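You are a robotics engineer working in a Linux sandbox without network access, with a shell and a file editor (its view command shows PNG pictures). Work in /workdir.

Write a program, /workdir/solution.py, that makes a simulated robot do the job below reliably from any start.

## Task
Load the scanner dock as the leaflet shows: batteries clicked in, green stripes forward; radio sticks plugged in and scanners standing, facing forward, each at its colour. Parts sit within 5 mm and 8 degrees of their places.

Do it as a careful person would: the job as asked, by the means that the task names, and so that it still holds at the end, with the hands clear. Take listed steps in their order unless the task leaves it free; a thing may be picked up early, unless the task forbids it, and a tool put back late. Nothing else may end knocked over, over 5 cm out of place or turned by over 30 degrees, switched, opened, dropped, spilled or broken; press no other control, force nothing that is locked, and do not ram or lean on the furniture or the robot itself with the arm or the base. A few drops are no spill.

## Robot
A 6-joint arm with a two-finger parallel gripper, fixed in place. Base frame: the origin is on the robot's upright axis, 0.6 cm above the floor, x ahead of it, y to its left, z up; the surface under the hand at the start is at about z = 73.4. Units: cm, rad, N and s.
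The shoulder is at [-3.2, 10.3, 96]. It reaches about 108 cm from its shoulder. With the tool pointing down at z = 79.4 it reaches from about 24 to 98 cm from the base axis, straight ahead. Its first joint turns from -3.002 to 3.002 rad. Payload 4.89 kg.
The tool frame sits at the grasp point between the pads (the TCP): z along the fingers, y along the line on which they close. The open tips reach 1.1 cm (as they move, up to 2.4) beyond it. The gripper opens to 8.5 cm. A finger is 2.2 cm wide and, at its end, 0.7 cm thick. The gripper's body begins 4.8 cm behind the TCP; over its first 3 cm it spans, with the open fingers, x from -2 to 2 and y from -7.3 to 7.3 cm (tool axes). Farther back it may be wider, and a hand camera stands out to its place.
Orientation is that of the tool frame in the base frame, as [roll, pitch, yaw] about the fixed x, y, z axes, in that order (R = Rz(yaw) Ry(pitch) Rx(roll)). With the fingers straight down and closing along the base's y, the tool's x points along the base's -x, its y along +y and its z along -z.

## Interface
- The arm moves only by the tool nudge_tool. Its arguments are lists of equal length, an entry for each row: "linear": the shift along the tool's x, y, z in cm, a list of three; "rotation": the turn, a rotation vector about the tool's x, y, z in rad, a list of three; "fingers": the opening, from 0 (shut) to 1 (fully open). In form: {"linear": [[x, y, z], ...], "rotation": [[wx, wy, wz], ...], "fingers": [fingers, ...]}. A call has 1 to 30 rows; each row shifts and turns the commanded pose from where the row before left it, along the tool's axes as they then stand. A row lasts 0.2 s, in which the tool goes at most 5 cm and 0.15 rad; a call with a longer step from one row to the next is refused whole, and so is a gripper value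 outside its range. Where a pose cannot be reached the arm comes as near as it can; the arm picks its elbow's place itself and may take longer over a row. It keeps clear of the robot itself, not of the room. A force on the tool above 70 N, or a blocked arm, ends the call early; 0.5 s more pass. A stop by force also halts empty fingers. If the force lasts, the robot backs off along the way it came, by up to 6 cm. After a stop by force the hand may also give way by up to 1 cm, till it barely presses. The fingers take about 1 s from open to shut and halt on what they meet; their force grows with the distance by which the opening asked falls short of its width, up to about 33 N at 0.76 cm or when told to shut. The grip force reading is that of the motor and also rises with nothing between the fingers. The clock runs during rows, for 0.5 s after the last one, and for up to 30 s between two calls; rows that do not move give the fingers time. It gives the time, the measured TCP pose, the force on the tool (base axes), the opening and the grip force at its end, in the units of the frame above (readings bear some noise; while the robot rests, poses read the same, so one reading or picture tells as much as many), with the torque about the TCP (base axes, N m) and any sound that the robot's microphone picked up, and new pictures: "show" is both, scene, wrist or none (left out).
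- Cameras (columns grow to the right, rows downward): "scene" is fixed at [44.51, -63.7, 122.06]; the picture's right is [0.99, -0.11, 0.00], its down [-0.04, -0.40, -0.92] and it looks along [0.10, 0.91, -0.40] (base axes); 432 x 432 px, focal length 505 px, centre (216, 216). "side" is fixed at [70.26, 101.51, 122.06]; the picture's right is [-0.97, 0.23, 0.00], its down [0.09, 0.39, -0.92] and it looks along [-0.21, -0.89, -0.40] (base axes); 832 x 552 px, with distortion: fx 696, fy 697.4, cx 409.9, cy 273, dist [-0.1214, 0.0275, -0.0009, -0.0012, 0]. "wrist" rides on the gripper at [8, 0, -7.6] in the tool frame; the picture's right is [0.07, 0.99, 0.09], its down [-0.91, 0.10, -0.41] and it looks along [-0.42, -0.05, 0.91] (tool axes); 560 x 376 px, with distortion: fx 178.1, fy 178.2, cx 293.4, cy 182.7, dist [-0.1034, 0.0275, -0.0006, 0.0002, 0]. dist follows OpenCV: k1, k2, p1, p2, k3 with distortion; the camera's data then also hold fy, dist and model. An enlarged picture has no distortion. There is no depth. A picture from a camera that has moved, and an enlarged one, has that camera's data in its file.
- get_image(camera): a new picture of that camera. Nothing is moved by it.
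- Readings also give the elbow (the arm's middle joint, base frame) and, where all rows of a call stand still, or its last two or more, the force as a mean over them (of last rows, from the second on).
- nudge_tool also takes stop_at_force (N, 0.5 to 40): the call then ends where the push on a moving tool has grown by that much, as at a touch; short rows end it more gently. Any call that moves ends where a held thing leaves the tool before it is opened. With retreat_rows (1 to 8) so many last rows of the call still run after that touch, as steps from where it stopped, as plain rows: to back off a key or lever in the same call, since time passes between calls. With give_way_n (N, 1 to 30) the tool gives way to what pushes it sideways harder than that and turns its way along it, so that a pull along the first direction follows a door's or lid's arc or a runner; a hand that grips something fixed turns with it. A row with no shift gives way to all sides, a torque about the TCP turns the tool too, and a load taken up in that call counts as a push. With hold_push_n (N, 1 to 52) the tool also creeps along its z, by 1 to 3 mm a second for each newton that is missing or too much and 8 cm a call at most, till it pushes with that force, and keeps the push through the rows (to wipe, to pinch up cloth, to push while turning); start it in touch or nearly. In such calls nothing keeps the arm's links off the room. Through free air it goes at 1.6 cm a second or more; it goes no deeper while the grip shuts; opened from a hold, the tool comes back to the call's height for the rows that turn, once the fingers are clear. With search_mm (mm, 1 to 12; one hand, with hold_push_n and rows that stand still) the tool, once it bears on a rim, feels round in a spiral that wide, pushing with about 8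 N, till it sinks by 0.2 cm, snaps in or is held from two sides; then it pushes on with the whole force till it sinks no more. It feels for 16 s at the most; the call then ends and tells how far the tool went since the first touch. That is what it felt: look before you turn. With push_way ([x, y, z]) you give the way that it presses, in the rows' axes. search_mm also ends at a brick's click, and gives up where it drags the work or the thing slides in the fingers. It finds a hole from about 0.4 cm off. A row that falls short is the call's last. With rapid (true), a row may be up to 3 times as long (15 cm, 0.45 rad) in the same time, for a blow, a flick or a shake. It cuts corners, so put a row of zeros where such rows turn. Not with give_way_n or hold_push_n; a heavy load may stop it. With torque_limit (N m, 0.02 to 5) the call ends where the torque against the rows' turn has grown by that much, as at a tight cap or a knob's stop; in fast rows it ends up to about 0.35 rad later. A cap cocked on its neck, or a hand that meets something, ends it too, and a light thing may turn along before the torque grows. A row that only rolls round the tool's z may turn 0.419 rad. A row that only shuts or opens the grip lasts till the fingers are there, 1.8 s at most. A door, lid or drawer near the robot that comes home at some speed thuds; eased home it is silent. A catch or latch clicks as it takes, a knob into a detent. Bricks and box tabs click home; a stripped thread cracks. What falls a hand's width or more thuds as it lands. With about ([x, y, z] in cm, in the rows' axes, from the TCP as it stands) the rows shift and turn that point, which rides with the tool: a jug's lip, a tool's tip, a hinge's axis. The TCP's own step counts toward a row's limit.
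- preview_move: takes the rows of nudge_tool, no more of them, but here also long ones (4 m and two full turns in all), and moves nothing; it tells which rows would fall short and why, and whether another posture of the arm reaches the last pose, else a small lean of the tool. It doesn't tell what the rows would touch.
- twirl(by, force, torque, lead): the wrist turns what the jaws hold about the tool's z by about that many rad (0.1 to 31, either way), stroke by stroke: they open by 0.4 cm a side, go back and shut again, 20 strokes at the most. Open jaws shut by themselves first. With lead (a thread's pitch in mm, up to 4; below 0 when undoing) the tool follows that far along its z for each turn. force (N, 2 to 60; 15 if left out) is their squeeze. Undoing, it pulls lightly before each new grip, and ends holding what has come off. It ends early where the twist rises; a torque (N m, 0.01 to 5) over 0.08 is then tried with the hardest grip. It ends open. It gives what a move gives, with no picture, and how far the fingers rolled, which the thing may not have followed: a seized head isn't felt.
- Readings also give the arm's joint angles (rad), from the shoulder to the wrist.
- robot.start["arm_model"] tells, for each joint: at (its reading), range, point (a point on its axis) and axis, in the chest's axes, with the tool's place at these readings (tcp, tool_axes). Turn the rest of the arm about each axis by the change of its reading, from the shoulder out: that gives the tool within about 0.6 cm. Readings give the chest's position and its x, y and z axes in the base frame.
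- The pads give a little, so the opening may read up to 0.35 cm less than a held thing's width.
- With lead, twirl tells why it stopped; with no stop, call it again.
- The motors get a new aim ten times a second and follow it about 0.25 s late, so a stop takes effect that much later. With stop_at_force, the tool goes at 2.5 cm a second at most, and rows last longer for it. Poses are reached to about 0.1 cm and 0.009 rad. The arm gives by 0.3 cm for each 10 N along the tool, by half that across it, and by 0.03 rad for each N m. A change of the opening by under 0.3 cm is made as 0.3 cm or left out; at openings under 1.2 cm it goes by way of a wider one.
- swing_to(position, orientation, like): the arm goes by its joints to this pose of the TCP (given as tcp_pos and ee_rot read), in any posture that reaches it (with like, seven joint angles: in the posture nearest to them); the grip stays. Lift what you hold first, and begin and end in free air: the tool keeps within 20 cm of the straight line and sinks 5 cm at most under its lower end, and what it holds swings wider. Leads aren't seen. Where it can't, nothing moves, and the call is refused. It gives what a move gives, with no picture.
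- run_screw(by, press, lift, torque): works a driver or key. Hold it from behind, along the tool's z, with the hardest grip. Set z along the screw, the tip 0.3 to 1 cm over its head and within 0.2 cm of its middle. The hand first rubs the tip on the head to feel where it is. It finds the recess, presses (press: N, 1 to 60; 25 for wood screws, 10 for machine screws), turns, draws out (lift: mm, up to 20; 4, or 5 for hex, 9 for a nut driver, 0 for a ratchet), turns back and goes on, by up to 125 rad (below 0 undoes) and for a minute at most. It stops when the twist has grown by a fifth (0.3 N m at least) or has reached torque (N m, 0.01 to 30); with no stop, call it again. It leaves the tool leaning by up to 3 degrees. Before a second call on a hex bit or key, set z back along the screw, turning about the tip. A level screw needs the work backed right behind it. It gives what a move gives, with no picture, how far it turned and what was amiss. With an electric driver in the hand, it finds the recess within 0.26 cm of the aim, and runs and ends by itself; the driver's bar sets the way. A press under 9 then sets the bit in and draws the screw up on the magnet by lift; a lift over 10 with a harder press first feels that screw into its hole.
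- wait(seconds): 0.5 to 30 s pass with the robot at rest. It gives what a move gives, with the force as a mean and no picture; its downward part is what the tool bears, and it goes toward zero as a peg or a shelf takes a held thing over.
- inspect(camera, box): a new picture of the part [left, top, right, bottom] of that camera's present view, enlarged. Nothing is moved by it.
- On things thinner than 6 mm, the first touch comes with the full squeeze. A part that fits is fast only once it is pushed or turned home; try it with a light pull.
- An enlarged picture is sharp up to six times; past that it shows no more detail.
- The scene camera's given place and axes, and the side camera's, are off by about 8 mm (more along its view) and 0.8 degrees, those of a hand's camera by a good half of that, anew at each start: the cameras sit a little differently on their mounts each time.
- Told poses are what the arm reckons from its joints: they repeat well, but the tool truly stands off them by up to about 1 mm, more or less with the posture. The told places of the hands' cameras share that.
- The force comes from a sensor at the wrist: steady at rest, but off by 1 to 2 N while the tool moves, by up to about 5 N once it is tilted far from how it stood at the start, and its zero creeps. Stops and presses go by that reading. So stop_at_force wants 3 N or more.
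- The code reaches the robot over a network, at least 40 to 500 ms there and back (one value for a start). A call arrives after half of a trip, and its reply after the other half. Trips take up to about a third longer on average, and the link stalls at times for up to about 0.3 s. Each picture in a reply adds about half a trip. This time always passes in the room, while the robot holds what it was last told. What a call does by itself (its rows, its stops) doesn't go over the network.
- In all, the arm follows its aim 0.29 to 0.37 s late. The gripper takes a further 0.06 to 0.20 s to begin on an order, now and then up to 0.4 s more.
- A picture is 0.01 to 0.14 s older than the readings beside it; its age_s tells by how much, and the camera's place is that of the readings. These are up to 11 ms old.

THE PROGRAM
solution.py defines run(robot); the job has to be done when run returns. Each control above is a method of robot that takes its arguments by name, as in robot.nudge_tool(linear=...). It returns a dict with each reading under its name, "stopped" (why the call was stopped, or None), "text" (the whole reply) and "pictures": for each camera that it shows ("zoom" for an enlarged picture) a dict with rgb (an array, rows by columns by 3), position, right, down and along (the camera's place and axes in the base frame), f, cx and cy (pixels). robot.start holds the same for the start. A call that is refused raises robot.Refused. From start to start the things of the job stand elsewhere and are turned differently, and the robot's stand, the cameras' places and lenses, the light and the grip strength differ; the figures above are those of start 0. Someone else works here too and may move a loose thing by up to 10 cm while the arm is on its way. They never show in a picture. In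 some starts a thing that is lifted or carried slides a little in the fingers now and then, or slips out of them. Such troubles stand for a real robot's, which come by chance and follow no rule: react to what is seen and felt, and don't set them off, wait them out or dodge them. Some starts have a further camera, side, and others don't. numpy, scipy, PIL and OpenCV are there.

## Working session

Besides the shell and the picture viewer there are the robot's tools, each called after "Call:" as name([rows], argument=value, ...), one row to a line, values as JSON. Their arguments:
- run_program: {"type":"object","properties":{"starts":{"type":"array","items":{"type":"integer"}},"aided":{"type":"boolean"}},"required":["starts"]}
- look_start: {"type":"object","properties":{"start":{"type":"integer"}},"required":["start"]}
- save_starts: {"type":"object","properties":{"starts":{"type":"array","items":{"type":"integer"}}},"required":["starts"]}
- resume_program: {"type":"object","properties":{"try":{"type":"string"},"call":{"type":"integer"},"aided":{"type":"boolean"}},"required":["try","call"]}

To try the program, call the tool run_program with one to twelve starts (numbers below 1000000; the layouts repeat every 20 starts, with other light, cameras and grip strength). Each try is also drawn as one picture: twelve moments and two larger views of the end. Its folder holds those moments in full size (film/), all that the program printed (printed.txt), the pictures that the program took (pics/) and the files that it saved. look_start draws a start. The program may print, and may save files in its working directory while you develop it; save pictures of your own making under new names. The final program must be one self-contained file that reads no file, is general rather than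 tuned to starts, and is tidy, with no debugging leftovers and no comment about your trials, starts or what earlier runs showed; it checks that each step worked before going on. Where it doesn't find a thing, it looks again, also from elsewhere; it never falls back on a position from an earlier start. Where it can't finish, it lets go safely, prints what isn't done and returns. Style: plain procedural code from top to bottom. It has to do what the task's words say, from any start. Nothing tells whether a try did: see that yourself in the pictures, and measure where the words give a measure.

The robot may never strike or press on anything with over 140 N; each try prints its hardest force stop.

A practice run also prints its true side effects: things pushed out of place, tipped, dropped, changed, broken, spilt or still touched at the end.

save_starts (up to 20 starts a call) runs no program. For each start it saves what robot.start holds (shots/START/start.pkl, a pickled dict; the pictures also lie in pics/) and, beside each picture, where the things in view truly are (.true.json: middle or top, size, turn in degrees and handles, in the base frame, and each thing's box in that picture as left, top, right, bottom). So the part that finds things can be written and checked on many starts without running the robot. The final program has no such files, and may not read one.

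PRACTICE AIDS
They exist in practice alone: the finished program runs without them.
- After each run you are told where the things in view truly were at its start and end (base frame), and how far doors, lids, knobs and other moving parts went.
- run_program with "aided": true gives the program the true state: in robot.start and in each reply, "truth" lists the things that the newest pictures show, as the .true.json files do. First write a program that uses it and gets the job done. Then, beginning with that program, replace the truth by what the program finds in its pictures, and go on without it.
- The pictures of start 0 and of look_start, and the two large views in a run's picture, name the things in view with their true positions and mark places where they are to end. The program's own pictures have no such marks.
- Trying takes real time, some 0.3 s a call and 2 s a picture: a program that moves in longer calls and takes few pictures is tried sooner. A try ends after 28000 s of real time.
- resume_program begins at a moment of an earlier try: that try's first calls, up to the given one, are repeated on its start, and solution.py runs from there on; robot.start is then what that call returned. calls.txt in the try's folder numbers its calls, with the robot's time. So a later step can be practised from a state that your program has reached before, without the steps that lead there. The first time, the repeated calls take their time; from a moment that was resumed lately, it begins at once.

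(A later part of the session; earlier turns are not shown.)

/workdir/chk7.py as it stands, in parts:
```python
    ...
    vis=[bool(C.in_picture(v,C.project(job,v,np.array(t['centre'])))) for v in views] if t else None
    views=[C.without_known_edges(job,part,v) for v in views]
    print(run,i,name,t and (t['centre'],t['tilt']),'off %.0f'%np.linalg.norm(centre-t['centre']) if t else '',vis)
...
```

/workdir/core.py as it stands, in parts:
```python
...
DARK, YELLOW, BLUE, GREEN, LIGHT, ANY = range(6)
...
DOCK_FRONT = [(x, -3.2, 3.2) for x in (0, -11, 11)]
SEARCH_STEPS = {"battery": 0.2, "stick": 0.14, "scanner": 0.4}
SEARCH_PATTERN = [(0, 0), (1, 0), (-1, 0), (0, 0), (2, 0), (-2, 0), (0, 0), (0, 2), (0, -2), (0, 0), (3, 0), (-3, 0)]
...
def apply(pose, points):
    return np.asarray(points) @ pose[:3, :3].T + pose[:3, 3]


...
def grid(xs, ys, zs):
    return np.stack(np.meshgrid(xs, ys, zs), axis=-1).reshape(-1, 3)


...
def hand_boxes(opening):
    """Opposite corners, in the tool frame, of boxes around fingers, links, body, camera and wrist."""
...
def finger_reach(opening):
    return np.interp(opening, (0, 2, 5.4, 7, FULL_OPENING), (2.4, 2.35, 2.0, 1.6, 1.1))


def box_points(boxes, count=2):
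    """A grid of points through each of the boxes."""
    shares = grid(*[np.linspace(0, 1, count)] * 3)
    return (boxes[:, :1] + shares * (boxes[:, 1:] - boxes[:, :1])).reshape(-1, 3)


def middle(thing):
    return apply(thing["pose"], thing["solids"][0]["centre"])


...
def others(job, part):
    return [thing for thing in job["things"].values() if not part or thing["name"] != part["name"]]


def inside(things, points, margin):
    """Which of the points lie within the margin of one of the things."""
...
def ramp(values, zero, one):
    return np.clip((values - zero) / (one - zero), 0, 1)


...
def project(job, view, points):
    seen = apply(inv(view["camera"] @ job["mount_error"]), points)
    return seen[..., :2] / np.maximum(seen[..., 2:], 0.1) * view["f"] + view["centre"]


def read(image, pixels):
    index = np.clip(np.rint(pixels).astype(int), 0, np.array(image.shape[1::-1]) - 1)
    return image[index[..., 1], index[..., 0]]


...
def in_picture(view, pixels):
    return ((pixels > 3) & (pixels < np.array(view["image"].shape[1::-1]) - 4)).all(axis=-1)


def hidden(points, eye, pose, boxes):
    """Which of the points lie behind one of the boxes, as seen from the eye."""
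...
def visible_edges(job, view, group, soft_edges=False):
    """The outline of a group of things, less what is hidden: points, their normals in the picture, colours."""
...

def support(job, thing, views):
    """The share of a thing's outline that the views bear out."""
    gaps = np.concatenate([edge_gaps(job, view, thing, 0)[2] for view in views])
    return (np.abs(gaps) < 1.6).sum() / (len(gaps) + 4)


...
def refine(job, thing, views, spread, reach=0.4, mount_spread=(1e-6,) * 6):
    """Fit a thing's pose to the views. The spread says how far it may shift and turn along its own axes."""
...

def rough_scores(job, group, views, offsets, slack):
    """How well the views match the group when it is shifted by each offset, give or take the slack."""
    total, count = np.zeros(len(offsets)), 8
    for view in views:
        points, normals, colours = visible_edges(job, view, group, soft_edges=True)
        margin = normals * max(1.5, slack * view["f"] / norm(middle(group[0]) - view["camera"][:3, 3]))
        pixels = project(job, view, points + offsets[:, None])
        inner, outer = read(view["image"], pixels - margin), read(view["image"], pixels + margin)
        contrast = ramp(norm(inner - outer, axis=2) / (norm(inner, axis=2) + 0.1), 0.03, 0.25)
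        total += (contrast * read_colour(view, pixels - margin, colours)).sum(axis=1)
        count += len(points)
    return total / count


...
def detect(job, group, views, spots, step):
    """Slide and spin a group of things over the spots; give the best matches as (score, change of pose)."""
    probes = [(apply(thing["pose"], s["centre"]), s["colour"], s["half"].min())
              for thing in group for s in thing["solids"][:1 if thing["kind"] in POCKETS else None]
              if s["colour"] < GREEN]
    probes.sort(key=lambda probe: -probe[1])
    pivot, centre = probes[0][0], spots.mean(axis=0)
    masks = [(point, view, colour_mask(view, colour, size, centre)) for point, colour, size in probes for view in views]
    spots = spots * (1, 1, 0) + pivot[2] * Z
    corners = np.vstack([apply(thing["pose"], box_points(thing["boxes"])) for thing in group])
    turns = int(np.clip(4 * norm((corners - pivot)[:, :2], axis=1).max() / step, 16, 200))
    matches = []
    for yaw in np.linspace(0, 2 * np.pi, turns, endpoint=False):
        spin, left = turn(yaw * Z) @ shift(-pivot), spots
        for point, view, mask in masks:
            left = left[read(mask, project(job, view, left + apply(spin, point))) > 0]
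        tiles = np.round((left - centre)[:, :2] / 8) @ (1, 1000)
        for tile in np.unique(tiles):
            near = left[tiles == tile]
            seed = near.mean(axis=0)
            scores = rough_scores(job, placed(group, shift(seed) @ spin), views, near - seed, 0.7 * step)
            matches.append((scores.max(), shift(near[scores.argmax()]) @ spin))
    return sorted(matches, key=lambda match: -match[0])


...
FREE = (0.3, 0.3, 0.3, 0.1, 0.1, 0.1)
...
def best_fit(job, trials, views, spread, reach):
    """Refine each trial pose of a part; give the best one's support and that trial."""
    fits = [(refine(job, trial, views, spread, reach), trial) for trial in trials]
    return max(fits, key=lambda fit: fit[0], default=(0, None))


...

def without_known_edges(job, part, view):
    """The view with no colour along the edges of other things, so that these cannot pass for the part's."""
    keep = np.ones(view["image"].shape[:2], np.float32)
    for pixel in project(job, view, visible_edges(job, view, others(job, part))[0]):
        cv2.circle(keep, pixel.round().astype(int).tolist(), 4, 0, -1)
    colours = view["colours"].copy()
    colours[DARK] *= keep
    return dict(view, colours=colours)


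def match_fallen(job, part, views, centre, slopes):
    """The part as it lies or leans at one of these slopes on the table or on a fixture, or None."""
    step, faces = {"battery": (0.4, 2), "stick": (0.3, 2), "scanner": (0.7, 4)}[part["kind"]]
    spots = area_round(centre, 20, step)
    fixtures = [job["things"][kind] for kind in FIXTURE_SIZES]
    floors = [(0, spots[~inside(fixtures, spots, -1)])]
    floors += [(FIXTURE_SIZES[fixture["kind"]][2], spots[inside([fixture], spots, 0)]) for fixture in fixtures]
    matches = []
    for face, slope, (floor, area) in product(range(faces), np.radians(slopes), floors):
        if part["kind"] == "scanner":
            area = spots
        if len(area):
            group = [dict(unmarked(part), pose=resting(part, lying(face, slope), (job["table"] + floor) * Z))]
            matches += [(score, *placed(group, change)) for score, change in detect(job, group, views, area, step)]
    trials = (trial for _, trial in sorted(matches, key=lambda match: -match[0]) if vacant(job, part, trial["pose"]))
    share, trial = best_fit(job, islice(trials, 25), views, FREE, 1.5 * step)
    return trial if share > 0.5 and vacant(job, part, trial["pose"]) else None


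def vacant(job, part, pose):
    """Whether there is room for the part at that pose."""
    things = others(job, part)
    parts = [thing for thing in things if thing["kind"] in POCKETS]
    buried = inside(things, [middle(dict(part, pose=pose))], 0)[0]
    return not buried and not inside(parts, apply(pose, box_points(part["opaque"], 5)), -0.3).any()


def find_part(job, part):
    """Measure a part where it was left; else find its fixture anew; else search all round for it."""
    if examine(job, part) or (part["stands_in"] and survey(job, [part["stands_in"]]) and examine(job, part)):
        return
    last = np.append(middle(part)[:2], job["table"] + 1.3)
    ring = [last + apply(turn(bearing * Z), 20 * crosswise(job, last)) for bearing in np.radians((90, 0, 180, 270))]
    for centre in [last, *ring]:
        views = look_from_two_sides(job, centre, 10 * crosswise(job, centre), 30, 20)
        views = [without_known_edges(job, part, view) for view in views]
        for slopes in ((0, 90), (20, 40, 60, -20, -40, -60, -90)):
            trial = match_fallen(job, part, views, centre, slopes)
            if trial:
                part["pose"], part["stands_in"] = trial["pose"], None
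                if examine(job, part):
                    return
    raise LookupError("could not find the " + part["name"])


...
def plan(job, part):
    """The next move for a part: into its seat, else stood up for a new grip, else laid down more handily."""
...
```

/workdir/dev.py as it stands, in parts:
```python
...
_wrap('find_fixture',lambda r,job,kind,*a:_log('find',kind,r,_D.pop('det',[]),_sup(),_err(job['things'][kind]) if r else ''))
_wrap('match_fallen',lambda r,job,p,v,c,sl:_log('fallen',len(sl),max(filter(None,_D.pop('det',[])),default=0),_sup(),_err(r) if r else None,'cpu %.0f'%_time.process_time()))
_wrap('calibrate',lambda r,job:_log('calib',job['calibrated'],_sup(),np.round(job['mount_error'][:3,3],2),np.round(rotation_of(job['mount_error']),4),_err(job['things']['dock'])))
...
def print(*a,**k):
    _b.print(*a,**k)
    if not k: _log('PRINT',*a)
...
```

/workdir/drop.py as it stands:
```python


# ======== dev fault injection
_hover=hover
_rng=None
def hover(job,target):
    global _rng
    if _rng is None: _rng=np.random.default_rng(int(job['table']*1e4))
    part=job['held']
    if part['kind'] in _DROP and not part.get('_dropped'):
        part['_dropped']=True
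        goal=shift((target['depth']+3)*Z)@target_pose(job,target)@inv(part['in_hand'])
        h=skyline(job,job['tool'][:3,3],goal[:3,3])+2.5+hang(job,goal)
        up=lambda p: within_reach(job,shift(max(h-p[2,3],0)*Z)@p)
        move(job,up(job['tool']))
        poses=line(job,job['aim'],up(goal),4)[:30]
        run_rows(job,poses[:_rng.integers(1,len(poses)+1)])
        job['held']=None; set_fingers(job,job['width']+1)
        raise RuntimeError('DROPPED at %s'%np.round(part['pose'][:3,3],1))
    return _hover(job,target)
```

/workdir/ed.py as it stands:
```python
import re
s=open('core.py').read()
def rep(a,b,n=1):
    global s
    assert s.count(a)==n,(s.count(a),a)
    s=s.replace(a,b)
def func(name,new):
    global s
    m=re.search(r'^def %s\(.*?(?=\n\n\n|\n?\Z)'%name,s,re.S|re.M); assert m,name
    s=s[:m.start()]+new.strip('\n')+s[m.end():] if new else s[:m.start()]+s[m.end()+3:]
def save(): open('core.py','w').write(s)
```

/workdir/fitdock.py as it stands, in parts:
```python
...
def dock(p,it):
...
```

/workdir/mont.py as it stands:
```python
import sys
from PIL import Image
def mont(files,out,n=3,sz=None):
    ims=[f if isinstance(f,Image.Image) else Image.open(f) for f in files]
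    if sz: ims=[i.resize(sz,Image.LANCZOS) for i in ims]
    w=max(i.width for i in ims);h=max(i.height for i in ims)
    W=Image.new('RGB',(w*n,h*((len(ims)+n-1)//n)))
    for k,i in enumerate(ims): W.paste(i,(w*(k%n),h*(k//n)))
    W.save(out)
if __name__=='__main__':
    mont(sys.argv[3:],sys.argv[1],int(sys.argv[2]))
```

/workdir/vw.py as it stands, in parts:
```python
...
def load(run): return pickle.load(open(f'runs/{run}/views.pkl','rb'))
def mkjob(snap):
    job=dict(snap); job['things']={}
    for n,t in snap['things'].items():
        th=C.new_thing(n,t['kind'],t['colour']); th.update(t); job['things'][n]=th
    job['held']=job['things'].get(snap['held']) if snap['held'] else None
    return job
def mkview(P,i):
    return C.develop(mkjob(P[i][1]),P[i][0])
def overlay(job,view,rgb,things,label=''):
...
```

```bash
cd /workdir && cat > e5.py <<'E'
import ed
from ed import rep,func,save
rep('''def support(job, thing, views):
    """The share of a thing's outline that the views bear out."""''','''def support(job, thing, views, doubt=4):
    """The share of a thing's outline that the views bear out; the doubt counts against a thing barely in sight."""''')
rep("/ (len(gaps) + 4)","/ (len(gaps) + doubt)")
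rep("def rough_scores(job, group, views, offsets, slack):","def rough_scores(job, group, views, offsets, slack, doubt=8):")
rep("total, count = np.zeros(len(offsets)), 8","total, count = np.zeros(len(offsets)), doubt")
rep("views, near - seed, 0.7 * step)","views, near - seed, 0.7 * step, DOUBT)")
rep('''SEARCH_STEPS =''','''SLOPES = [(0, 90), (20, 40, 60, -20, -40, -60, -90)]
DOUBT = 40
SEARCH_STEPS =''')
func('without_known_edges','''
def without_known_edges(job, part, view):
    """The view with nothing dark on the fingers or along the edges of other things, lest these pass for the part."""
    keep = np.ones(view["image"].shape[:2], np.float32)
    for pixel in project(job, view, visible_edges(job, view, others(job, part))[0]):
        cv2.circle(keep, pixel.round().astype(int).tolist(), 4, 0, -1)
    for box in hand_boxes(view["width"])[[0, 1, 2, 4, 5, 6]] + [[-0.3], [0.3]]:
        corners = project(job, view, apply(view["tool"], box_points(box[None])))
        cv2.fillConvexPoly(keep, cv2.convexHull(corners.astype(np.int32)), 0)
    colours = view["colours"].copy()
    colours[DARK] *= keep
    return dict(view, colours=colours)


def distinct(trials):
    """The trial poses of a part, less those that fill much the same space as an earlier one."""
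    spaces = []
    for trial in trials:
        corners = apply(trial["pose"], box_points(trial["boxes"]))
        if all(norm(corners[:, None] - space, axis=2).min(axis=1).max() > 1.2 for space in spaces):
            spaces.append(corners)
            yield trial
''')
rep('''    """The part as it lies or leans at one of these slopes on the table or on a fixture, or None."""''','''    """The likeliest poses of the part as it lies or leans at one of these slopes on the table or on a fixture."""''')
rep('''    share, trial = best_fit(job, islice(trials, 25), views, FREE, 1.5 * step)
    return trial if share > 0.5 and vacant(job, part, trial["pose"]) else None
''','''    fits = []
    for trial in islice(distinct(trials), 25):
        refine(job, trial, views, FREE, 1.5 * step)
        if vacant(job, part, trial["pose"]):
            fits.append((support(job, trial, views, DOUBT), trial))
    return list(distinct(trial for share, trial in sorted(fits, key=lambda fit: -fit[0]) if share > 0.35))[:3]
''')
rep('''        for slopes in ((0, 90), (20, 40, 60, -20, -40, -60, -90)):
            trial = match_fallen(job, part, views, centre, slopes)
            if trial:
''','''        for slopes in SLOPES:
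            for trial in match_fallen(job, part, views, centre, slopes):
''')
save()
E
python e5.py && sed -i "s/_err(r) if r else None,'cpu/[_err(x) for x in r],'cpu/" dev.py && timeout 560 python chk7.py
```

```text
015_start39 35 battery 3 ([50.1, -21.6, 74.2], 90) off 14 [False, False]
    11s ['err 1.1 tilt 87 ev 0.43', 'err 0.9 tilt 92 ev 0.40', 'err 2.1 tilt 7 ev 0.40']
015_start39 58 blue stick ([72.2, -29.7, 77.4], 90) off 4 [True, True]
    4s ['err 0.2 tilt 93 ev 0.70', 'err 0.8 tilt 100 ev 0.48', 'err 1.8 tilt 11 ev 0.44']
016_start23 36 battery 3 ([66.0, 11.8, 78.9], 90) off 7 [True, True]
    10s ['err 17.9 tilt 90 ev 0.74', 'err 17.6 tilt 87 ev 0.62', 'err 18.1 tilt 83 ev 0.39']
    42s ['err 17.9 tilt 88 ev 0.74', 'err 17.3 tilt 117 ev 0.61', 'err 18.1 tilt 65 ev 0.53']
016_start23 55 blue stick ([70.5, -4.7, 75.7], 90) off 5 [True, True]
    4s ['err 0.1 tilt 89 ev 0.66', 'err 0.5 tilt 72 ev 0.51', 'err 12.9 tilt 95 ev 0.48']
016_start23 64 yellow stick ([59.2, 10.9, 75.3], 90) off 6 [True, True]
    5s ['err 0.0 tilt 91 ev 0.74', 'err 1.6 tilt 9 ev 0.51', 'err 0.3 tilt 99 ev 0.50']
016_start23 87 yellow scanner ([46.2, 36.6, 82.6], 179) off 26 [False, False]
    35s ['err 23.9 tilt 87 ev 0.38']
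016_start23 91 yellow scanner ([46.2, 36.6, 82.6], 179) off 15 [True, True]
    53s ['err 28.1 tilt 100 ev 0.41', 'err 8.0 tilt 87 ev 0.39', 'err 8.1 tilt 82 ev 0.37']
    168s ['err 0.0 tilt 179 ev 0.86', 'err 2.6 tilt 154 ev 0.43', 'err 6.7 tilt 108 ev 0.40']
016_start23 120 blue scanner ([83.5, 5.5, 78.7], 86) off 16 [True, True]
    49s ['err 0.0 tilt 86 ev 0.77', 'err 0.7 tilt 87 ev 0.63', 'err 4.0 tilt 87 ev 0.56']
017_start14 87 blue stick ([74.4, -30.9, 79.1], 90) off 4 [True, True]
    4s ['err 0.1 tilt 91 ev 0.58', 'err 0.3 tilt 81 ev 0.48', 'err 1.5 tilt 79 ev 0.44']
017_start15 24 battery 3 ([78.7, -31.4, 77.6], 90) off 7 [True, True]
    13s ['err 29.7 tilt 2 ev 0.64', 'err 0.1 tilt 89 ev 0.57', 'err 29.7 tilt 88 ev 0.55']
017_start19 53 blue stick ([72.4, -30.2, 77.6], 90) off 4 [True, True]
    4s ['err 0.7 tilt 89 ev 0.66', 'err 4.6 tilt 14 ev 0.57', 'err 1.2 tilt 94 ev 0.51']
023_start10 24 battery 1 ([58.5, 29.6, 77.7], 90) off 7 [True, True]
    12s ['err 0.2 tilt 93 ev 0.62', 'err 25.1 tilt 87 ev 0.50', 'err 25.1 tilt 86 ev 0.49']
023_start10 30 battery 1 ([58.5, 29.6, 77.7], 90) off 14 [True, True]
    9s ['err 27.9 tilt 89 ev 0.47', 'err 29.2 tilt 88 ev 0.41', 'err 27.3 tilt 90 ev 0.41']
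    33s ['err 25.8 tilt 25 ev 0.51', 'err 26.4 tilt 36 ev 0.40']
023_start10 34 battery 1 ([58.5, 29.6, 77.7], 90) off 23 [True, True]
    9s ['err 3.5 tilt 6 ev 0.51', 'err 3.1 tilt 4 ev 0.36', 'err 3.8 tilt 3 ev 0.36']
    34s ['err 3.5 tilt 174 ev 0.51', 'err 2.4 tilt 25 ev 0.36']
023_start10 40 battery 1 ([58.5, 29.6, 77.7], 90) off 19 [True, True]
    16s ['err 0.2 tilt 90 ev 0.54', 'err 32.5 tilt 2 ev 0.45', 'err 23.1 tilt 4 ev 0.45']
023_start10 46 battery 1 ([58.5, 29.6, 77.7], 90) off 26 [False, False]
    10s ['err 25.2 tilt 92 ev 0.36']
```

```bash
cd /workdir && cat chk2.py chk3.py chk4.py
```

```text
from vw import *
import time
P=load('016_start23')
def show(job,part):
    t=time.time()
    try:
        w=C.plan(job,part); print(np.round(w[0],2),w[1:3],w[3]['fixture'],np.round(w[3]['place'],2),'tool z at start',np.round((part['pose']@w[0])[:3,2],2),time.time()-t)
    except LookupError as e: print(e,time.time()-t)
job=mkjob(P[58][1]); show(job,job['things']['blue stick'])
job=mkjob(P[96][1]); show(job,job['things']['yellow scanner'])
job=mkjob(P[83][1]); show(job,job['things']['yellow scanner'])
job=mkjob(P[17][1]); show(job,job['things']['battery 1'])
job=mkjob(P[29][1]); print(C.fit_part(job,job['things']['battery 2'],[mkview(P,28),mkview(P,29)]))
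from vw import *
from core import *
import time, vw
P=vw.load('017_start15')
job=mkjob(P[27][1]); part=job['things']['battery 3']
print(np.round(inv(job['things']['dock']['pose'])@part['pose'],2))
print(len(standing_places(job,part)),len(lying_places(job,part)),len(seats(job,part)))
n=0;m=0;k=0
for c,g,w in grips(part):
    s=part['pose']@g
    if strain(job,s)<np.inf:
        n+=1
        if fits_hand(part,s,w):
            m+=1
            if not collides(job,s,(w,w+1.2),0.1,part): k+=1; print(round(c,1),w,np.round(s[:3,2],2),np.round(g[:3,2],2))
print(n,m,k)
from vw import *
import time
def show(job,part):
    t=time.time()
    try:
        w=C.plan(job,part); print(w[1:3],w[3]['fixture'],np.round(w[3]['place'][:3],2).tolist(),'tool z at start',np.round((part['pose']@w[0])[:3,2],2),time.time()-t)
    except LookupError as e: print(e,time.time()-t)
P=load('017_start15')
job=mkjob(P[27][1]); show(job,job['things']['battery 3'])
job=mkjob(P[14][1]); show(job,job['things']['battery 3'])
for r in (0,1,6,14,19):
    P=load(f'017_start{r}'); i=max(i for i in range(len(P)) if P[i][1]['tool'][2,3]>P[i][1]['table']+25 and P[i][0]['f']<600); job=mkjob(P[i][1]); v=mkview(P,i)
    print(r,i,len(P),[(len(C.edge_gaps(job,v,p,0)[2]),round(float(C.support(job,p,[v])),2)) for p in C.parts_in_order(job)])
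# scanner grips
import numpy as np
D=pickle.load(open('gripset.pkl','rb'))
for run,i,pic,snap,t in D:
    job=mkjob(snap); part=job['held']
    if part['kind']!='scanner': continue
    part['opaque']=C.new_thing('',part['kind'])['opaque']
    C.look=lambda job,*a: C.develop(job,pic)
    C.check_grip(job); print(run,i,np.round(C.apply(part['pose'],(0,-2.08,7.95))-t['centre'],2),'tilt %.1f'%np.degrees(np.arccos(part['pose'][2,2])),t['tilt'])
```

```bash
cd /workdir && cat > chk8.py <<'E'
from vw import *
S=pickle.load(open('fallset.pkl','rb')); ims=[]
for run,i,name,P,t in S:
    if f'{run}:{i}' not in sys.argv[1:]: continue
    job=mkjob(P[1][1]); part=job['things'][name]
    views=[mkview(P,0),mkview(P,1)]; cs=[]
    for v in views:
        d=v['camera'][:3,:3]@np.append((np.array(v['image'].shape[1::-1])/2-v['centre'])/v['f'],1)
        cs.append(v['camera'][:3,3]+d*(job['table']+1.3-v['camera'][2,3])/d[2])
    views=[C.without_known_edges(job,part,v) for v in views]
    r=C.match_fallen(job,part,views,np.mean(cs,axis=0),C.SLOPES[0])
    for k,v in enumerate(views):
        rgb=P[k][0]['rgb'].copy()
        if t: cv2.circle(rgb,C.project(job,v,np.array(t['centre'])).astype(int).tolist(),5,(0,255,255),2)
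        ims.append(overlay(job,v,rgb,r,f'{run}:{i}'))
    ims.append(Image.fromarray((255*v['colours'][part['colour']]).astype(np.uint8)).convert('RGB'))
mont(ims,'v.png',3)
E
python chk8.py 015_start39:35 016_start23:36 017_start15:24 023_start10:30
```

```text
(no output)
```

View /workdir/v.png

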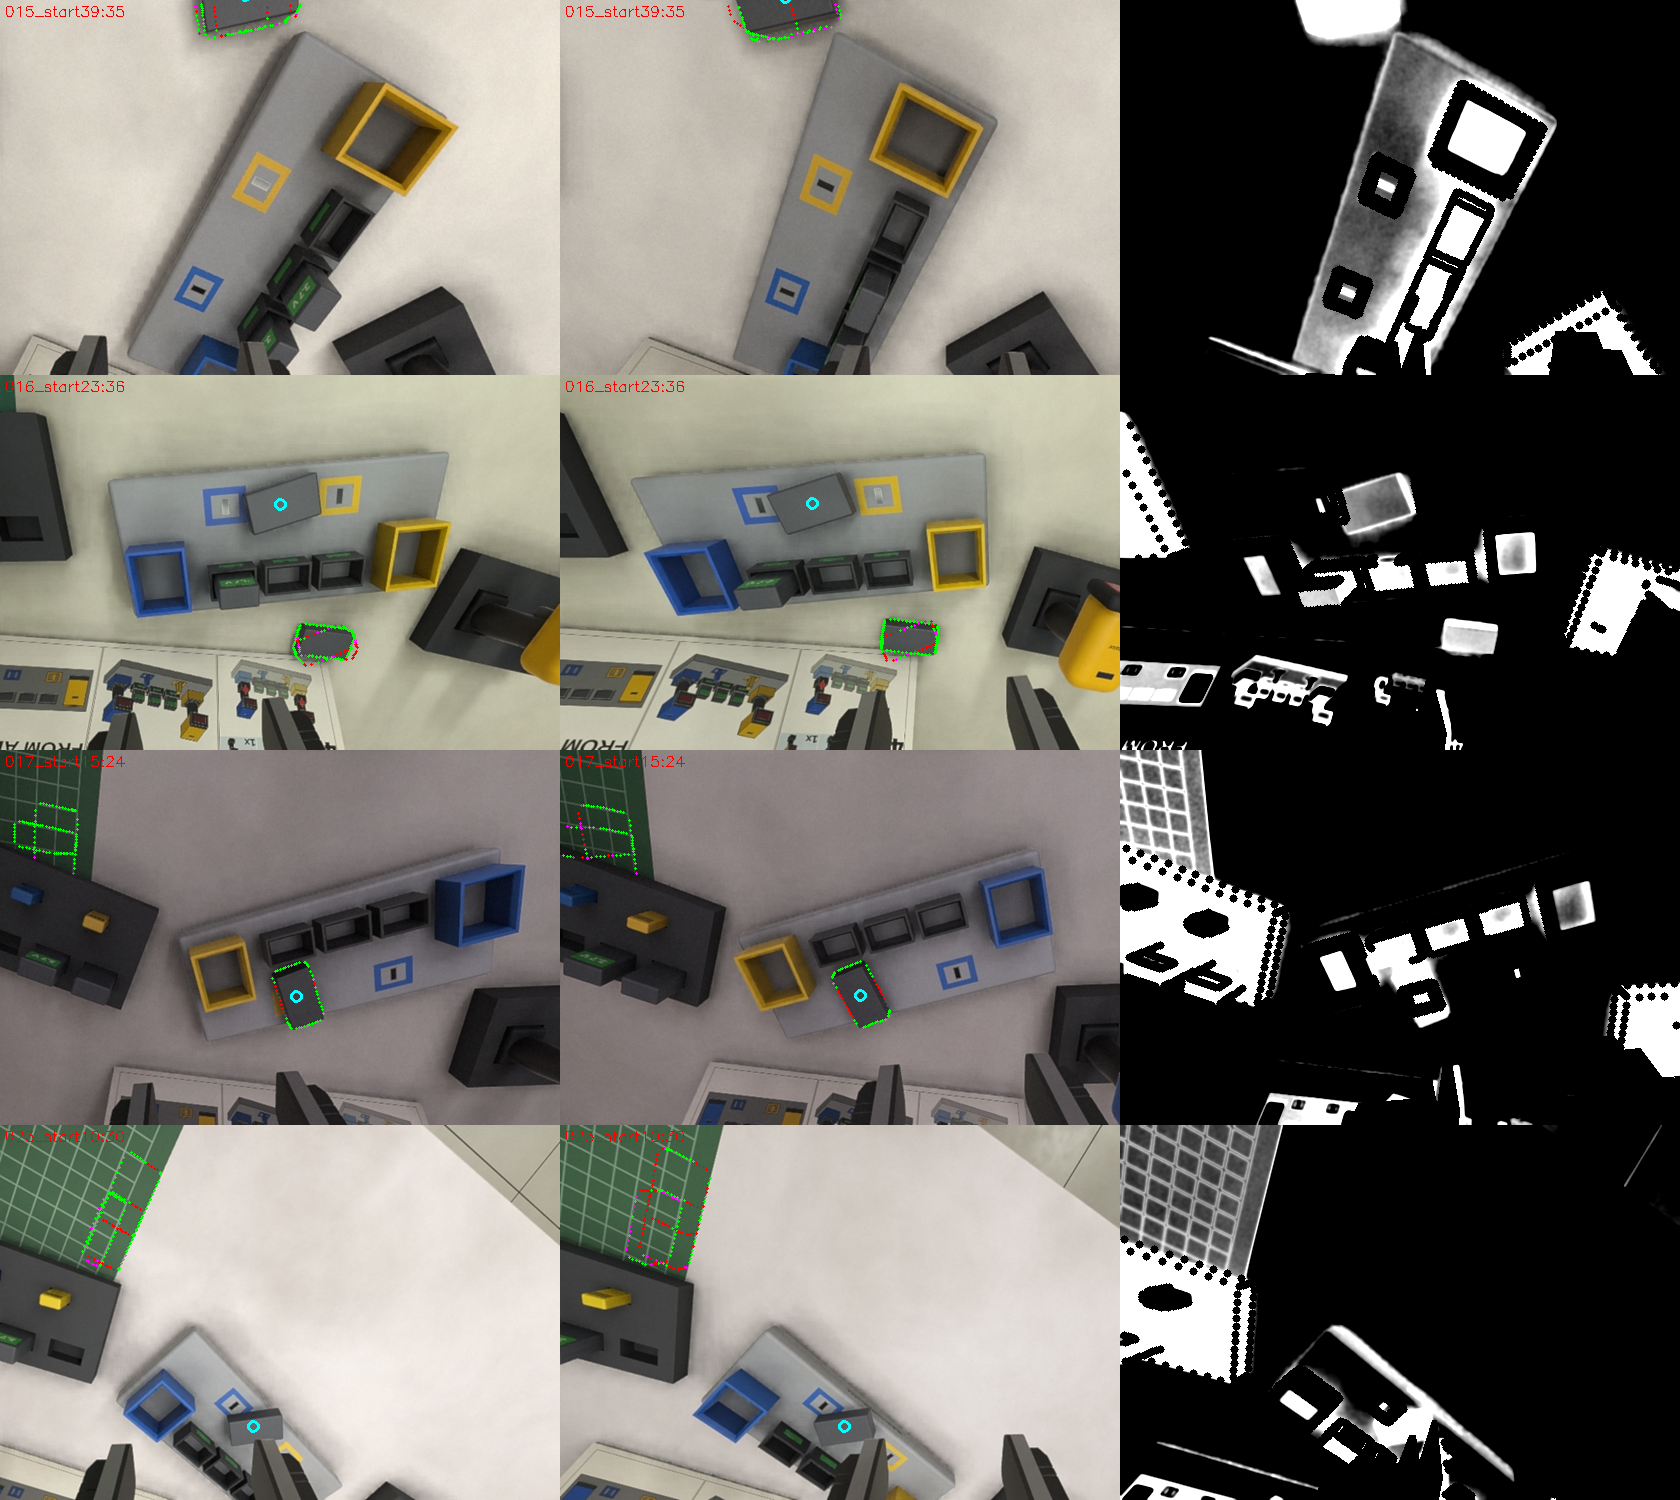

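```bash
cd /workdir && cat > colstat2.py <<'E'
from vw import *
import glob
def col(job,v,p):
    px=C.project(job,v,p)
    if not C.in_picture(v,px) or C.hidden(p[None],v['camera'][:3,3],v['tool'],C.hand_boxes(v['width']))[0]: return None
    return C.read(v['image'],px)
for f in sorted(glob.glob('runs/01[4-8]*/views.pkl')+glob.glob('runs/023*/views.pkl')):
    run=f.split('/')[1]; P=load(run)
    k=[i for i in range(len(P)) if P[i][1]['leaflet']]
    if not k: continue
    k=k[0]; job=mkjob(P[k+2][1]); d=job['things']['dock']
    pl=[c for i in range(k) for c in [col(job,mkview(P,i),C.apply(d['pose'],(0,-3.6,3.2)))] if c is not None]
    bt=[c for i in range(k+2) for v in [mkview(P,i)] for n in '123' for c in [col(job,v,C.apply(job['things']['battery '+n]['pose'],(0,0,6.6)))] if c is not None]
    pl=np.array(pl); bt=np.array(bt); a=np.median(pl,0); b=np.median(bt,0)
    print(run,job['white'],'plate',a.round(2),np.percentile(pl.max(1),(10,90)).round(2),'batt',b.round(2),np.percentile(bt.max(1),(10,90)).round(2),'ratio',(b/a).round(2))
E
python colstat2.py
```

```text
Traceback (most recent call last):
  File "/workdir/colstat2.py", line 11, in <module>
    k=k[0]; job=mkjob(P[k+2][1]); d=job['things']['dock']
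                      ~^^^^^
IndexError: list index out of range
```

```bash
cd /workdir && sed -i 's/if not k: continue/if len(k)<4: continue/' colstat2.py && python colstat2.py
```

```text
015_start39 [218. 198. 176.] plate [0.61 0.67 0.74] [0.67 0.8 ] batt [0.31 0.34 0.39] [0.36 0.42] ratio [0.52 0.51 0.53]
016_start23 [172. 162. 142.] plate [0.85 0.93 1.04] [0.93 1.09] batt [0.41 0.44 0.51] [0.47 0.54] ratio [0.48 0.47 0.49]
017_start0 [174. 141. 125.] plate [0.76 0.85 0.92] [0.83 0.97] batt [0.4  0.43 0.49] [0.42 0.53] ratio [0.53 0.51 0.53]
017_start1 [152. 151. 123.] plate [0.95 0.93 1.13] [1.09 1.21] batt [0.39 0.38 0.47] [0.44 0.51] ratio [0.41 0.41 0.42]
017_start14 [175. 156. 142.] plate [0.85 0.88 0.89] [0.87 0.95] batt [0.44 0.45 0.47] [0.42 0.49] ratio [0.51 0.51 0.53]
017_start15 [138. 140. 121.] plate [0.89 0.84 1.02] [0.94 1.14] batt [0.4  0.38 0.48] [0.42 0.5 ] ratio [0.45 0.45 0.47]
017_start19 [198. 197. 166.] plate [0.82 0.83 0.92] [0.87 0.97] batt [0.43 0.44 0.49] [0.45 0.51] ratio [0.52 0.53 0.53]
017_start6 [163. 156. 146.] plate [0.78 0.78 0.84] [0.83 0.89] batt [0.33 0.33 0.36] [0.33 0.38] ratio [0.42 0.42 0.43]
018_start14 [175. 156. 142.] plate [0.84 0.86 0.87] [0.83 0.92] batt [0.38 0.4  0.41] [0.4  0.48] ratio [0.46 0.46 0.47]
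018_start15 [138. 140. 121.] plate [0.88 0.84 1.01] [0.95 1.11] batt [0.39 0.37 0.47] [0.41 0.5 ] ratio [0.44 0.44 0.46]
018_start2 [143. 137. 141.] plate [0.96 1.02 0.98] [0.96 1.07] batt [0.44 0.47 0.47] [0.44 0.51] ratio [0.46 0.46 0.48]
018_start5 [178. 163. 153.] plate [0.88 0.87 0.95] [0.92 1.05] batt [0.42 0.42 0.47] [0.43 0.51] ratio [0.48 0.48 0.5 ]
018_start7 [171. 161. 152.] plate [0.83 0.86 0.96] [0.87 1.03] batt [0.35 0.36 0.43] [0.39 0.45] ratio [0.43 0.42 0.44]
018_start8 [183. 181. 173.] plate [0.7  0.77 0.76] [0.74 0.81] batt [0.32 0.35 0.36] [0.33 0.38] ratio [0.46 0.46 0.47]
023_start10 [217. 206. 189.] plate [0.82 0.86 0.94] [0.88 0.98] batt [0.4  0.43 0.47] [0.43 0.58] ratio [0.5 0.5 0.5]
023_start15 [138. 140. 121.] plate [0.87 0.83 1.  ] [0.95 1.12] batt [0.39 0.37 0.46] [0.42 0.49] ratio [0.45 0.45 0.46]
023_start3 [189. 178. 157.] plate [0.88 0.91 0.96] [0.93 1.02] batt [0.41 0.42 0.45] [0.42 0.5 ] ratio [0.47 0.46 0.47]
023_start4 [178. 191. 174.] plate [0.87 0.82 0.96] [0.88 1.  ] batt [0.45 0.43 0.51] [0.48 0.54] ratio [0.51 0.52 0.53]
023_start6 [163. 156. 146.] plate [0.77 0.78 0.83] [0.79 0.92] batt [0.34 0.35 0.38] [0.35 0.41] ratio [0.45 0.45 0.46]
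023_start9 [211. 212. 198.] plate [0.85 0.81 0.89] [0.83 0.94] batt [0.38 0.36 0.41] [0.39 0.46] ratio [0.44 0.44 0.47]
```

```bash
cd /workdir && cat > e6.py <<'E'
from ed import rep,func,save
rep('''        job["table"], job["calibrated"] = dock["pose"][2, 3], True
''','''        plate = np.vstack([read(view["image"], project(job, view, apply(dock["pose"], DOCK_FRONT))) for view in views])
        job["white"] = job["white"] * np.median(plate.max(axis=1)) / PLATE_BRIGHTNESS
        job["table"], job["calibrated"] = dock["pose"][2, 3], True
''')
rep('''to learn the table's height and how the camera truly sits."""''','''to learn the table's height, the light and how the camera truly sits."""''')
rep("FULL_OPENING = 8.5\n","FULL_OPENING = 8.5\nPLATE_BRIGHTNESS = 0.88\n")
rep("ramp(np.ptp(image, axis=2) / level, 0.36, 0.22)","ramp(np.ptp(image, axis=2) / level, 0.36, 0.22) * (1 - maps[GREEN])")
rep('''    for pixel in project(job, view, visible_edges(job, view, others(job, part))[0]):
''','''    points, _, edge_colours = visible_edges(job, view, others(job, part))
    for pixel in project(job, view, points[edge_colours == DARK]):
''')
rep("along the edges of other things, lest","along other dark things' edges, lest")
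rep("buried = inside(things, [middle(dict(part, pose=pose))], 0)[0]","buried = inside(things, [middle(dict(part, pose=pose))], -0.5)[0]")
rep('''    points = box_points(hand_boxes(width + 1.6), 5)
    return not inside([part], apply(pose, points[points[:, 2] < -3]), 0.6).any()
''','''    points = box_points(hand_boxes(width + 1.6), 5)
    knuckles = grid(np.linspace(-2.3, 2.3, 5), (-width / 2 - 0.05, width / 2 + 0.05), finger_reach(width) - (4.4, 5.4))
    return not (inside([part], apply(pose, points[points[:, 2] < -3]), 0.6).any()
                or inside([dict(part, boxes=part["boxes"][:2])], apply(pose, knuckles), 0).any())
''')
rep("with nothing but its fingers","with nothing but its pads")
save()
E
python e6.py; python - <<'E'
import re
s=open('/workdir/chk7.py').read()
s=s.replace("    views=[mkview(P,0),mkview(P,1)]\n","""    K={'015_start39':.74,'016_start23':1.04,'017_start14':.89,'017_start15':1.02,'017_start19':.92,'023_start10':.94}.get(run,.88)/.88
    P=[(p,dict(s,white=s['white']*K)) for p,s in P]
    views=[mkview(P,0),mkview(P,1)]
""")
open('/workdir/chk7.py','w').write(s)
E
timeout 560 python chk7.py battery
```

```text
015_start39 35 battery 3 ([50.1, -21.6, 74.2], 90) off 14 [False, False]
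    9s ['err 1.3 tilt 88 ev 0.49', 'err 2.7 tilt 9 ev 0.45', 'err 3.0 tilt 10 ev 0.41']
016_start23 36 battery 3 ([66.0, 11.8, 78.9], 90) off 7 [True, True]
    12s ['err 17.9 tilt 90 ev 0.74', 'err 0.2 tilt 91 ev 0.74', 'err 18.3 tilt 98 ev 0.57']
017_start15 24 battery 3 ([78.7, -31.4, 77.6], 90) off 7 [True, True]
    16s ['err 0.1 tilt 90 ev 0.73', 'err 29.7 tilt 2 ev 0.61', 'err 6.2 tilt 10 ev 0.38']
023_start10 24 battery 1 ([58.5, 29.6, 77.7], 90) off 7 [True, True]
    11s ['err 0.2 tilt 87 ev 0.72', 'err 25.2 tilt 92 ev 0.55', 'err 2.8 tilt 8 ev 0.54']
023_start10 30 battery 1 ([58.5, 29.6, 77.7], 90) off 14 [True, True]
    8s ['err 0.8 tilt 98 ev 0.40', 'err 2.5 tilt 1 ev 0.37', 'err 1.0 tilt 93 ev 0.37']
023_start10 34 battery 1 ([58.5, 29.6, 77.7], 90) off 23 [True, True]
    8s ['err 3.2 tilt 5 ev 0.55', 'err 3.1 tilt 5 ev 0.42', 'err 2.1 tilt 82 ev 0.39']
    31s ['err 3.2 tilt 175 ev 0.55', 'err 3.6 tilt 152 ev 0.45', 'err 2.4 tilt 34 ev 0.45']
023_start10 40 battery 1 ([58.5, 29.6, 77.7], 90) off 19 [True, True]
    16s ['err 0.2 tilt 90 ev 0.65', 'err 0.4 tilt 87 ev 0.48', 'err 32.5 tilt 2 ev 0.47']
023_start10 46 battery 1 ([58.5, 29.6, 77.7], 90) off 26 [False, False]
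    9s []
```

```bash
cd /workdir && cat > chk9.py <<'E'
# scanner plans on all layouts, from logged runs
from vw import *
import glob,time
seen=set()
for f in sorted(glob.glob('runs/0[12]*/views.pkl'))[::-1]:
    run=f.split('/')[1]; n=int(run.split('start')[1])%20
    if n in seen: continue
    P=load(run); k=[i for i in range(len(P)) if P[i][1].get('leaflet')]
    if len(k)<4: continue
    seen.add(n); job=mkjob(P[k[0]][1])
    for c in ('yellow','blue'):
        p=job['things'][c+' scanner']; p['front_known']=True
        g,w,o,t=C.plan(job,p)
        tip=C.apply(g,C.finger_reach(w)*C.Z)
        print(run,c,w,o,'tip',tip.round(1),'axis',g[:3,2].round(2),t['fixture'],t['place'][:3,3])
E
python chk9.py
```

```text
023_start9 yellow 5.4 7.800000000000001 tip [-0.  -0.3 12.2] axis [-0.    0.5  -0.87] dock [-12.4   2.2   3.2]
023_start9 blue 5.4 7.800000000000001 tip [-0.  -1.5 11.7] axis [-0. -0. -1.] dock [12.4  2.2  3.2]
023_start6 yellow 3.35 5.75 tip [-0.4 -0.1  6.1] axis [-0.87  0.05 -0.5 ] dock [-12.4   2.2   3.2]
023_start6 blue 5.4 7.800000000000001 tip [-0.  -1.5 11.7] axis [-0. -0. -1.] dock [12.4  2.2  3.2]
023_start4 yellow 5.4 7.800000000000001 tip [-0.  -1.5 11.7] axis [-0. -0. -1.] dock [-12.4   2.2   3.2]
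023_start4 blue 5.4 7.800000000000001 tip [-0.  -1.5 11.7] axis [-0. -0. -1.] dock [12.4  2.2  3.2]
023_start3 yellow 5.4 7.800000000000001 tip [-0.  -1.5 11.7] axis [-0. -0. -1.] dock [-12.4   2.2   3.2]
023_start3 blue 5.4 7.800000000000001 tip [-0.  -1.5 11.7] axis [-0. -0. -1.] dock [12.4  2.2  3.2]
023_start15 yellow 5.4 7.800000000000001 tip [-0.  -1.2 11.7] axis [-0.    0.26 -0.97] dock [-12.4   2.2   3.2]
023_start15 blue 3.35 5.75 tip [-0.4 -0.1  6.1] axis [-0.87  0.05 -0.5 ] dock [12.4  2.2  3.2]
023_start10 yellow 5.4 7.800000000000001 tip [-0.  -1.2 11.7] axis [-0.    0.26 -0.97] dock [-12.4   2.2   3.2]
023_start10 blue 5.4 7.800000000000001 tip [-0.  -1.5 11.7] axis [-0. -0. -1.] dock [12.4  2.2  3.2]
018_start8 yellow 5.4 7.800000000000001 tip [-0.  -1.5 11.7] axis [-0. -0. -1.] dock [-12.4   2.2   3.2]
018_start8 blue 5.4 7.800000000000001 tip [-0.  -1.5 11.7] axis [-0. -0. -1.] dock [12.4  2.2  3.2]
018_start7 yellow 5.4 7.800000000000001 tip [-0.  -1.5 11.7] axis [-0. -0. -1.] dock [-12.4   2.2   3.2]
018_start7 blue 5.4 7.800000000000001 tip [-0.  -1.5 11.7] axis [-0. -0. -1.] dock [12.4  2.2  3.2]
018_start5 yellow 5.4 7.800000000000001 tip [-0.  -1.5 11.7] axis [-0. -0. -1.] dock [-12.4   2.2   3.2]
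018_start5 blue 5.4 7.800000000000001 tip [-0.  -1.5 11.7] axis [-0. -0. -1.] dock [12.4  2.2  3.2]
018_start2 yellow 5.4 7.800000000000001 tip [-0.  -1.5 11.7] axis [-0. -0. -1.] dock [-12.4   2.2   3.2]
018_start2 blue 5.4 7.800000000000001 tip [-0.  -1.5 11.7] axis [-0. -0. -1.] dock [12.4  2.2  3.2]
018_start14 yellow 5.4 7.800000000000001 tip [-0.  -1.2 11.7] axis [-0.    0.26 -0.97] dock [-12.4   2.2   3.2]
018_start14 blue 5.4 7.800000000000001 tip [-0.  -0.3 12.2] axis [-0.    0.5  -0.87] dock [12.4  2.2  3.2]
017_start19 yellow 5.4 7.800000000000001 tip [-0.  -1.5 11.7] axis [-0. -0. -1.] dock [-12.4   2.2   3.2]
017_start19 blue 5.4 7.800000000000001 tip [-0.  -1.5 11.7] axis [-0. -0. -1.] dock [12.4  2.2  3.2]
017_start1 yellow 5.4 7.800000000000001 tip [-0.  -1.5 11.7] axis [-0. -0. -1.] dock [-12.4   2.2   3.2]
017_start1 blue 5.4 7.800000000000001 tip [-0.  -1.5 11.7] axis [-0. -0. -1.] dock [12.4  2.2  3.2]
017_start0 yellow 5.4 7.800000000000001 tip [ 0.  -1.5 11.7] axis [ 0.  0. -1.] dock [-12.4   2.2   3.2]
017_start0 blue 5.4 7.800000000000001 tip [ 0.  -1.5 11.7] axis [ 0.  0. -1.] dock [12.4  2.2  3.2]
```

```bash
cd /workdir && python - <<'E'
from ed import rep,save
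rep("SLOPES = [(0, 90), (20, 40, 60, -20, -40, -60, -90)]","SLOPES = [(0, 90, -90), (20, 40, 60, -20, -40, -60)]")
rep("reversed(range(8))","reversed(range(12))")
save()
import pickle
print(pickle.load(open('shots/0/start.pkl','rb'))['arm_model']['range'])
E
(cat core.py drop.py dev.py; echo "_DROP=('battery','stick','scanner')") > solution.py
```

```text
[[-2.96706, 2.96706], [-1.65806, 1.95477], [0.0, 0.0], [0.03491, 2.86234], [-1.15192, 4.76475], [-2.96706, 2.96706], [-3.05433, 3.05433]]
```

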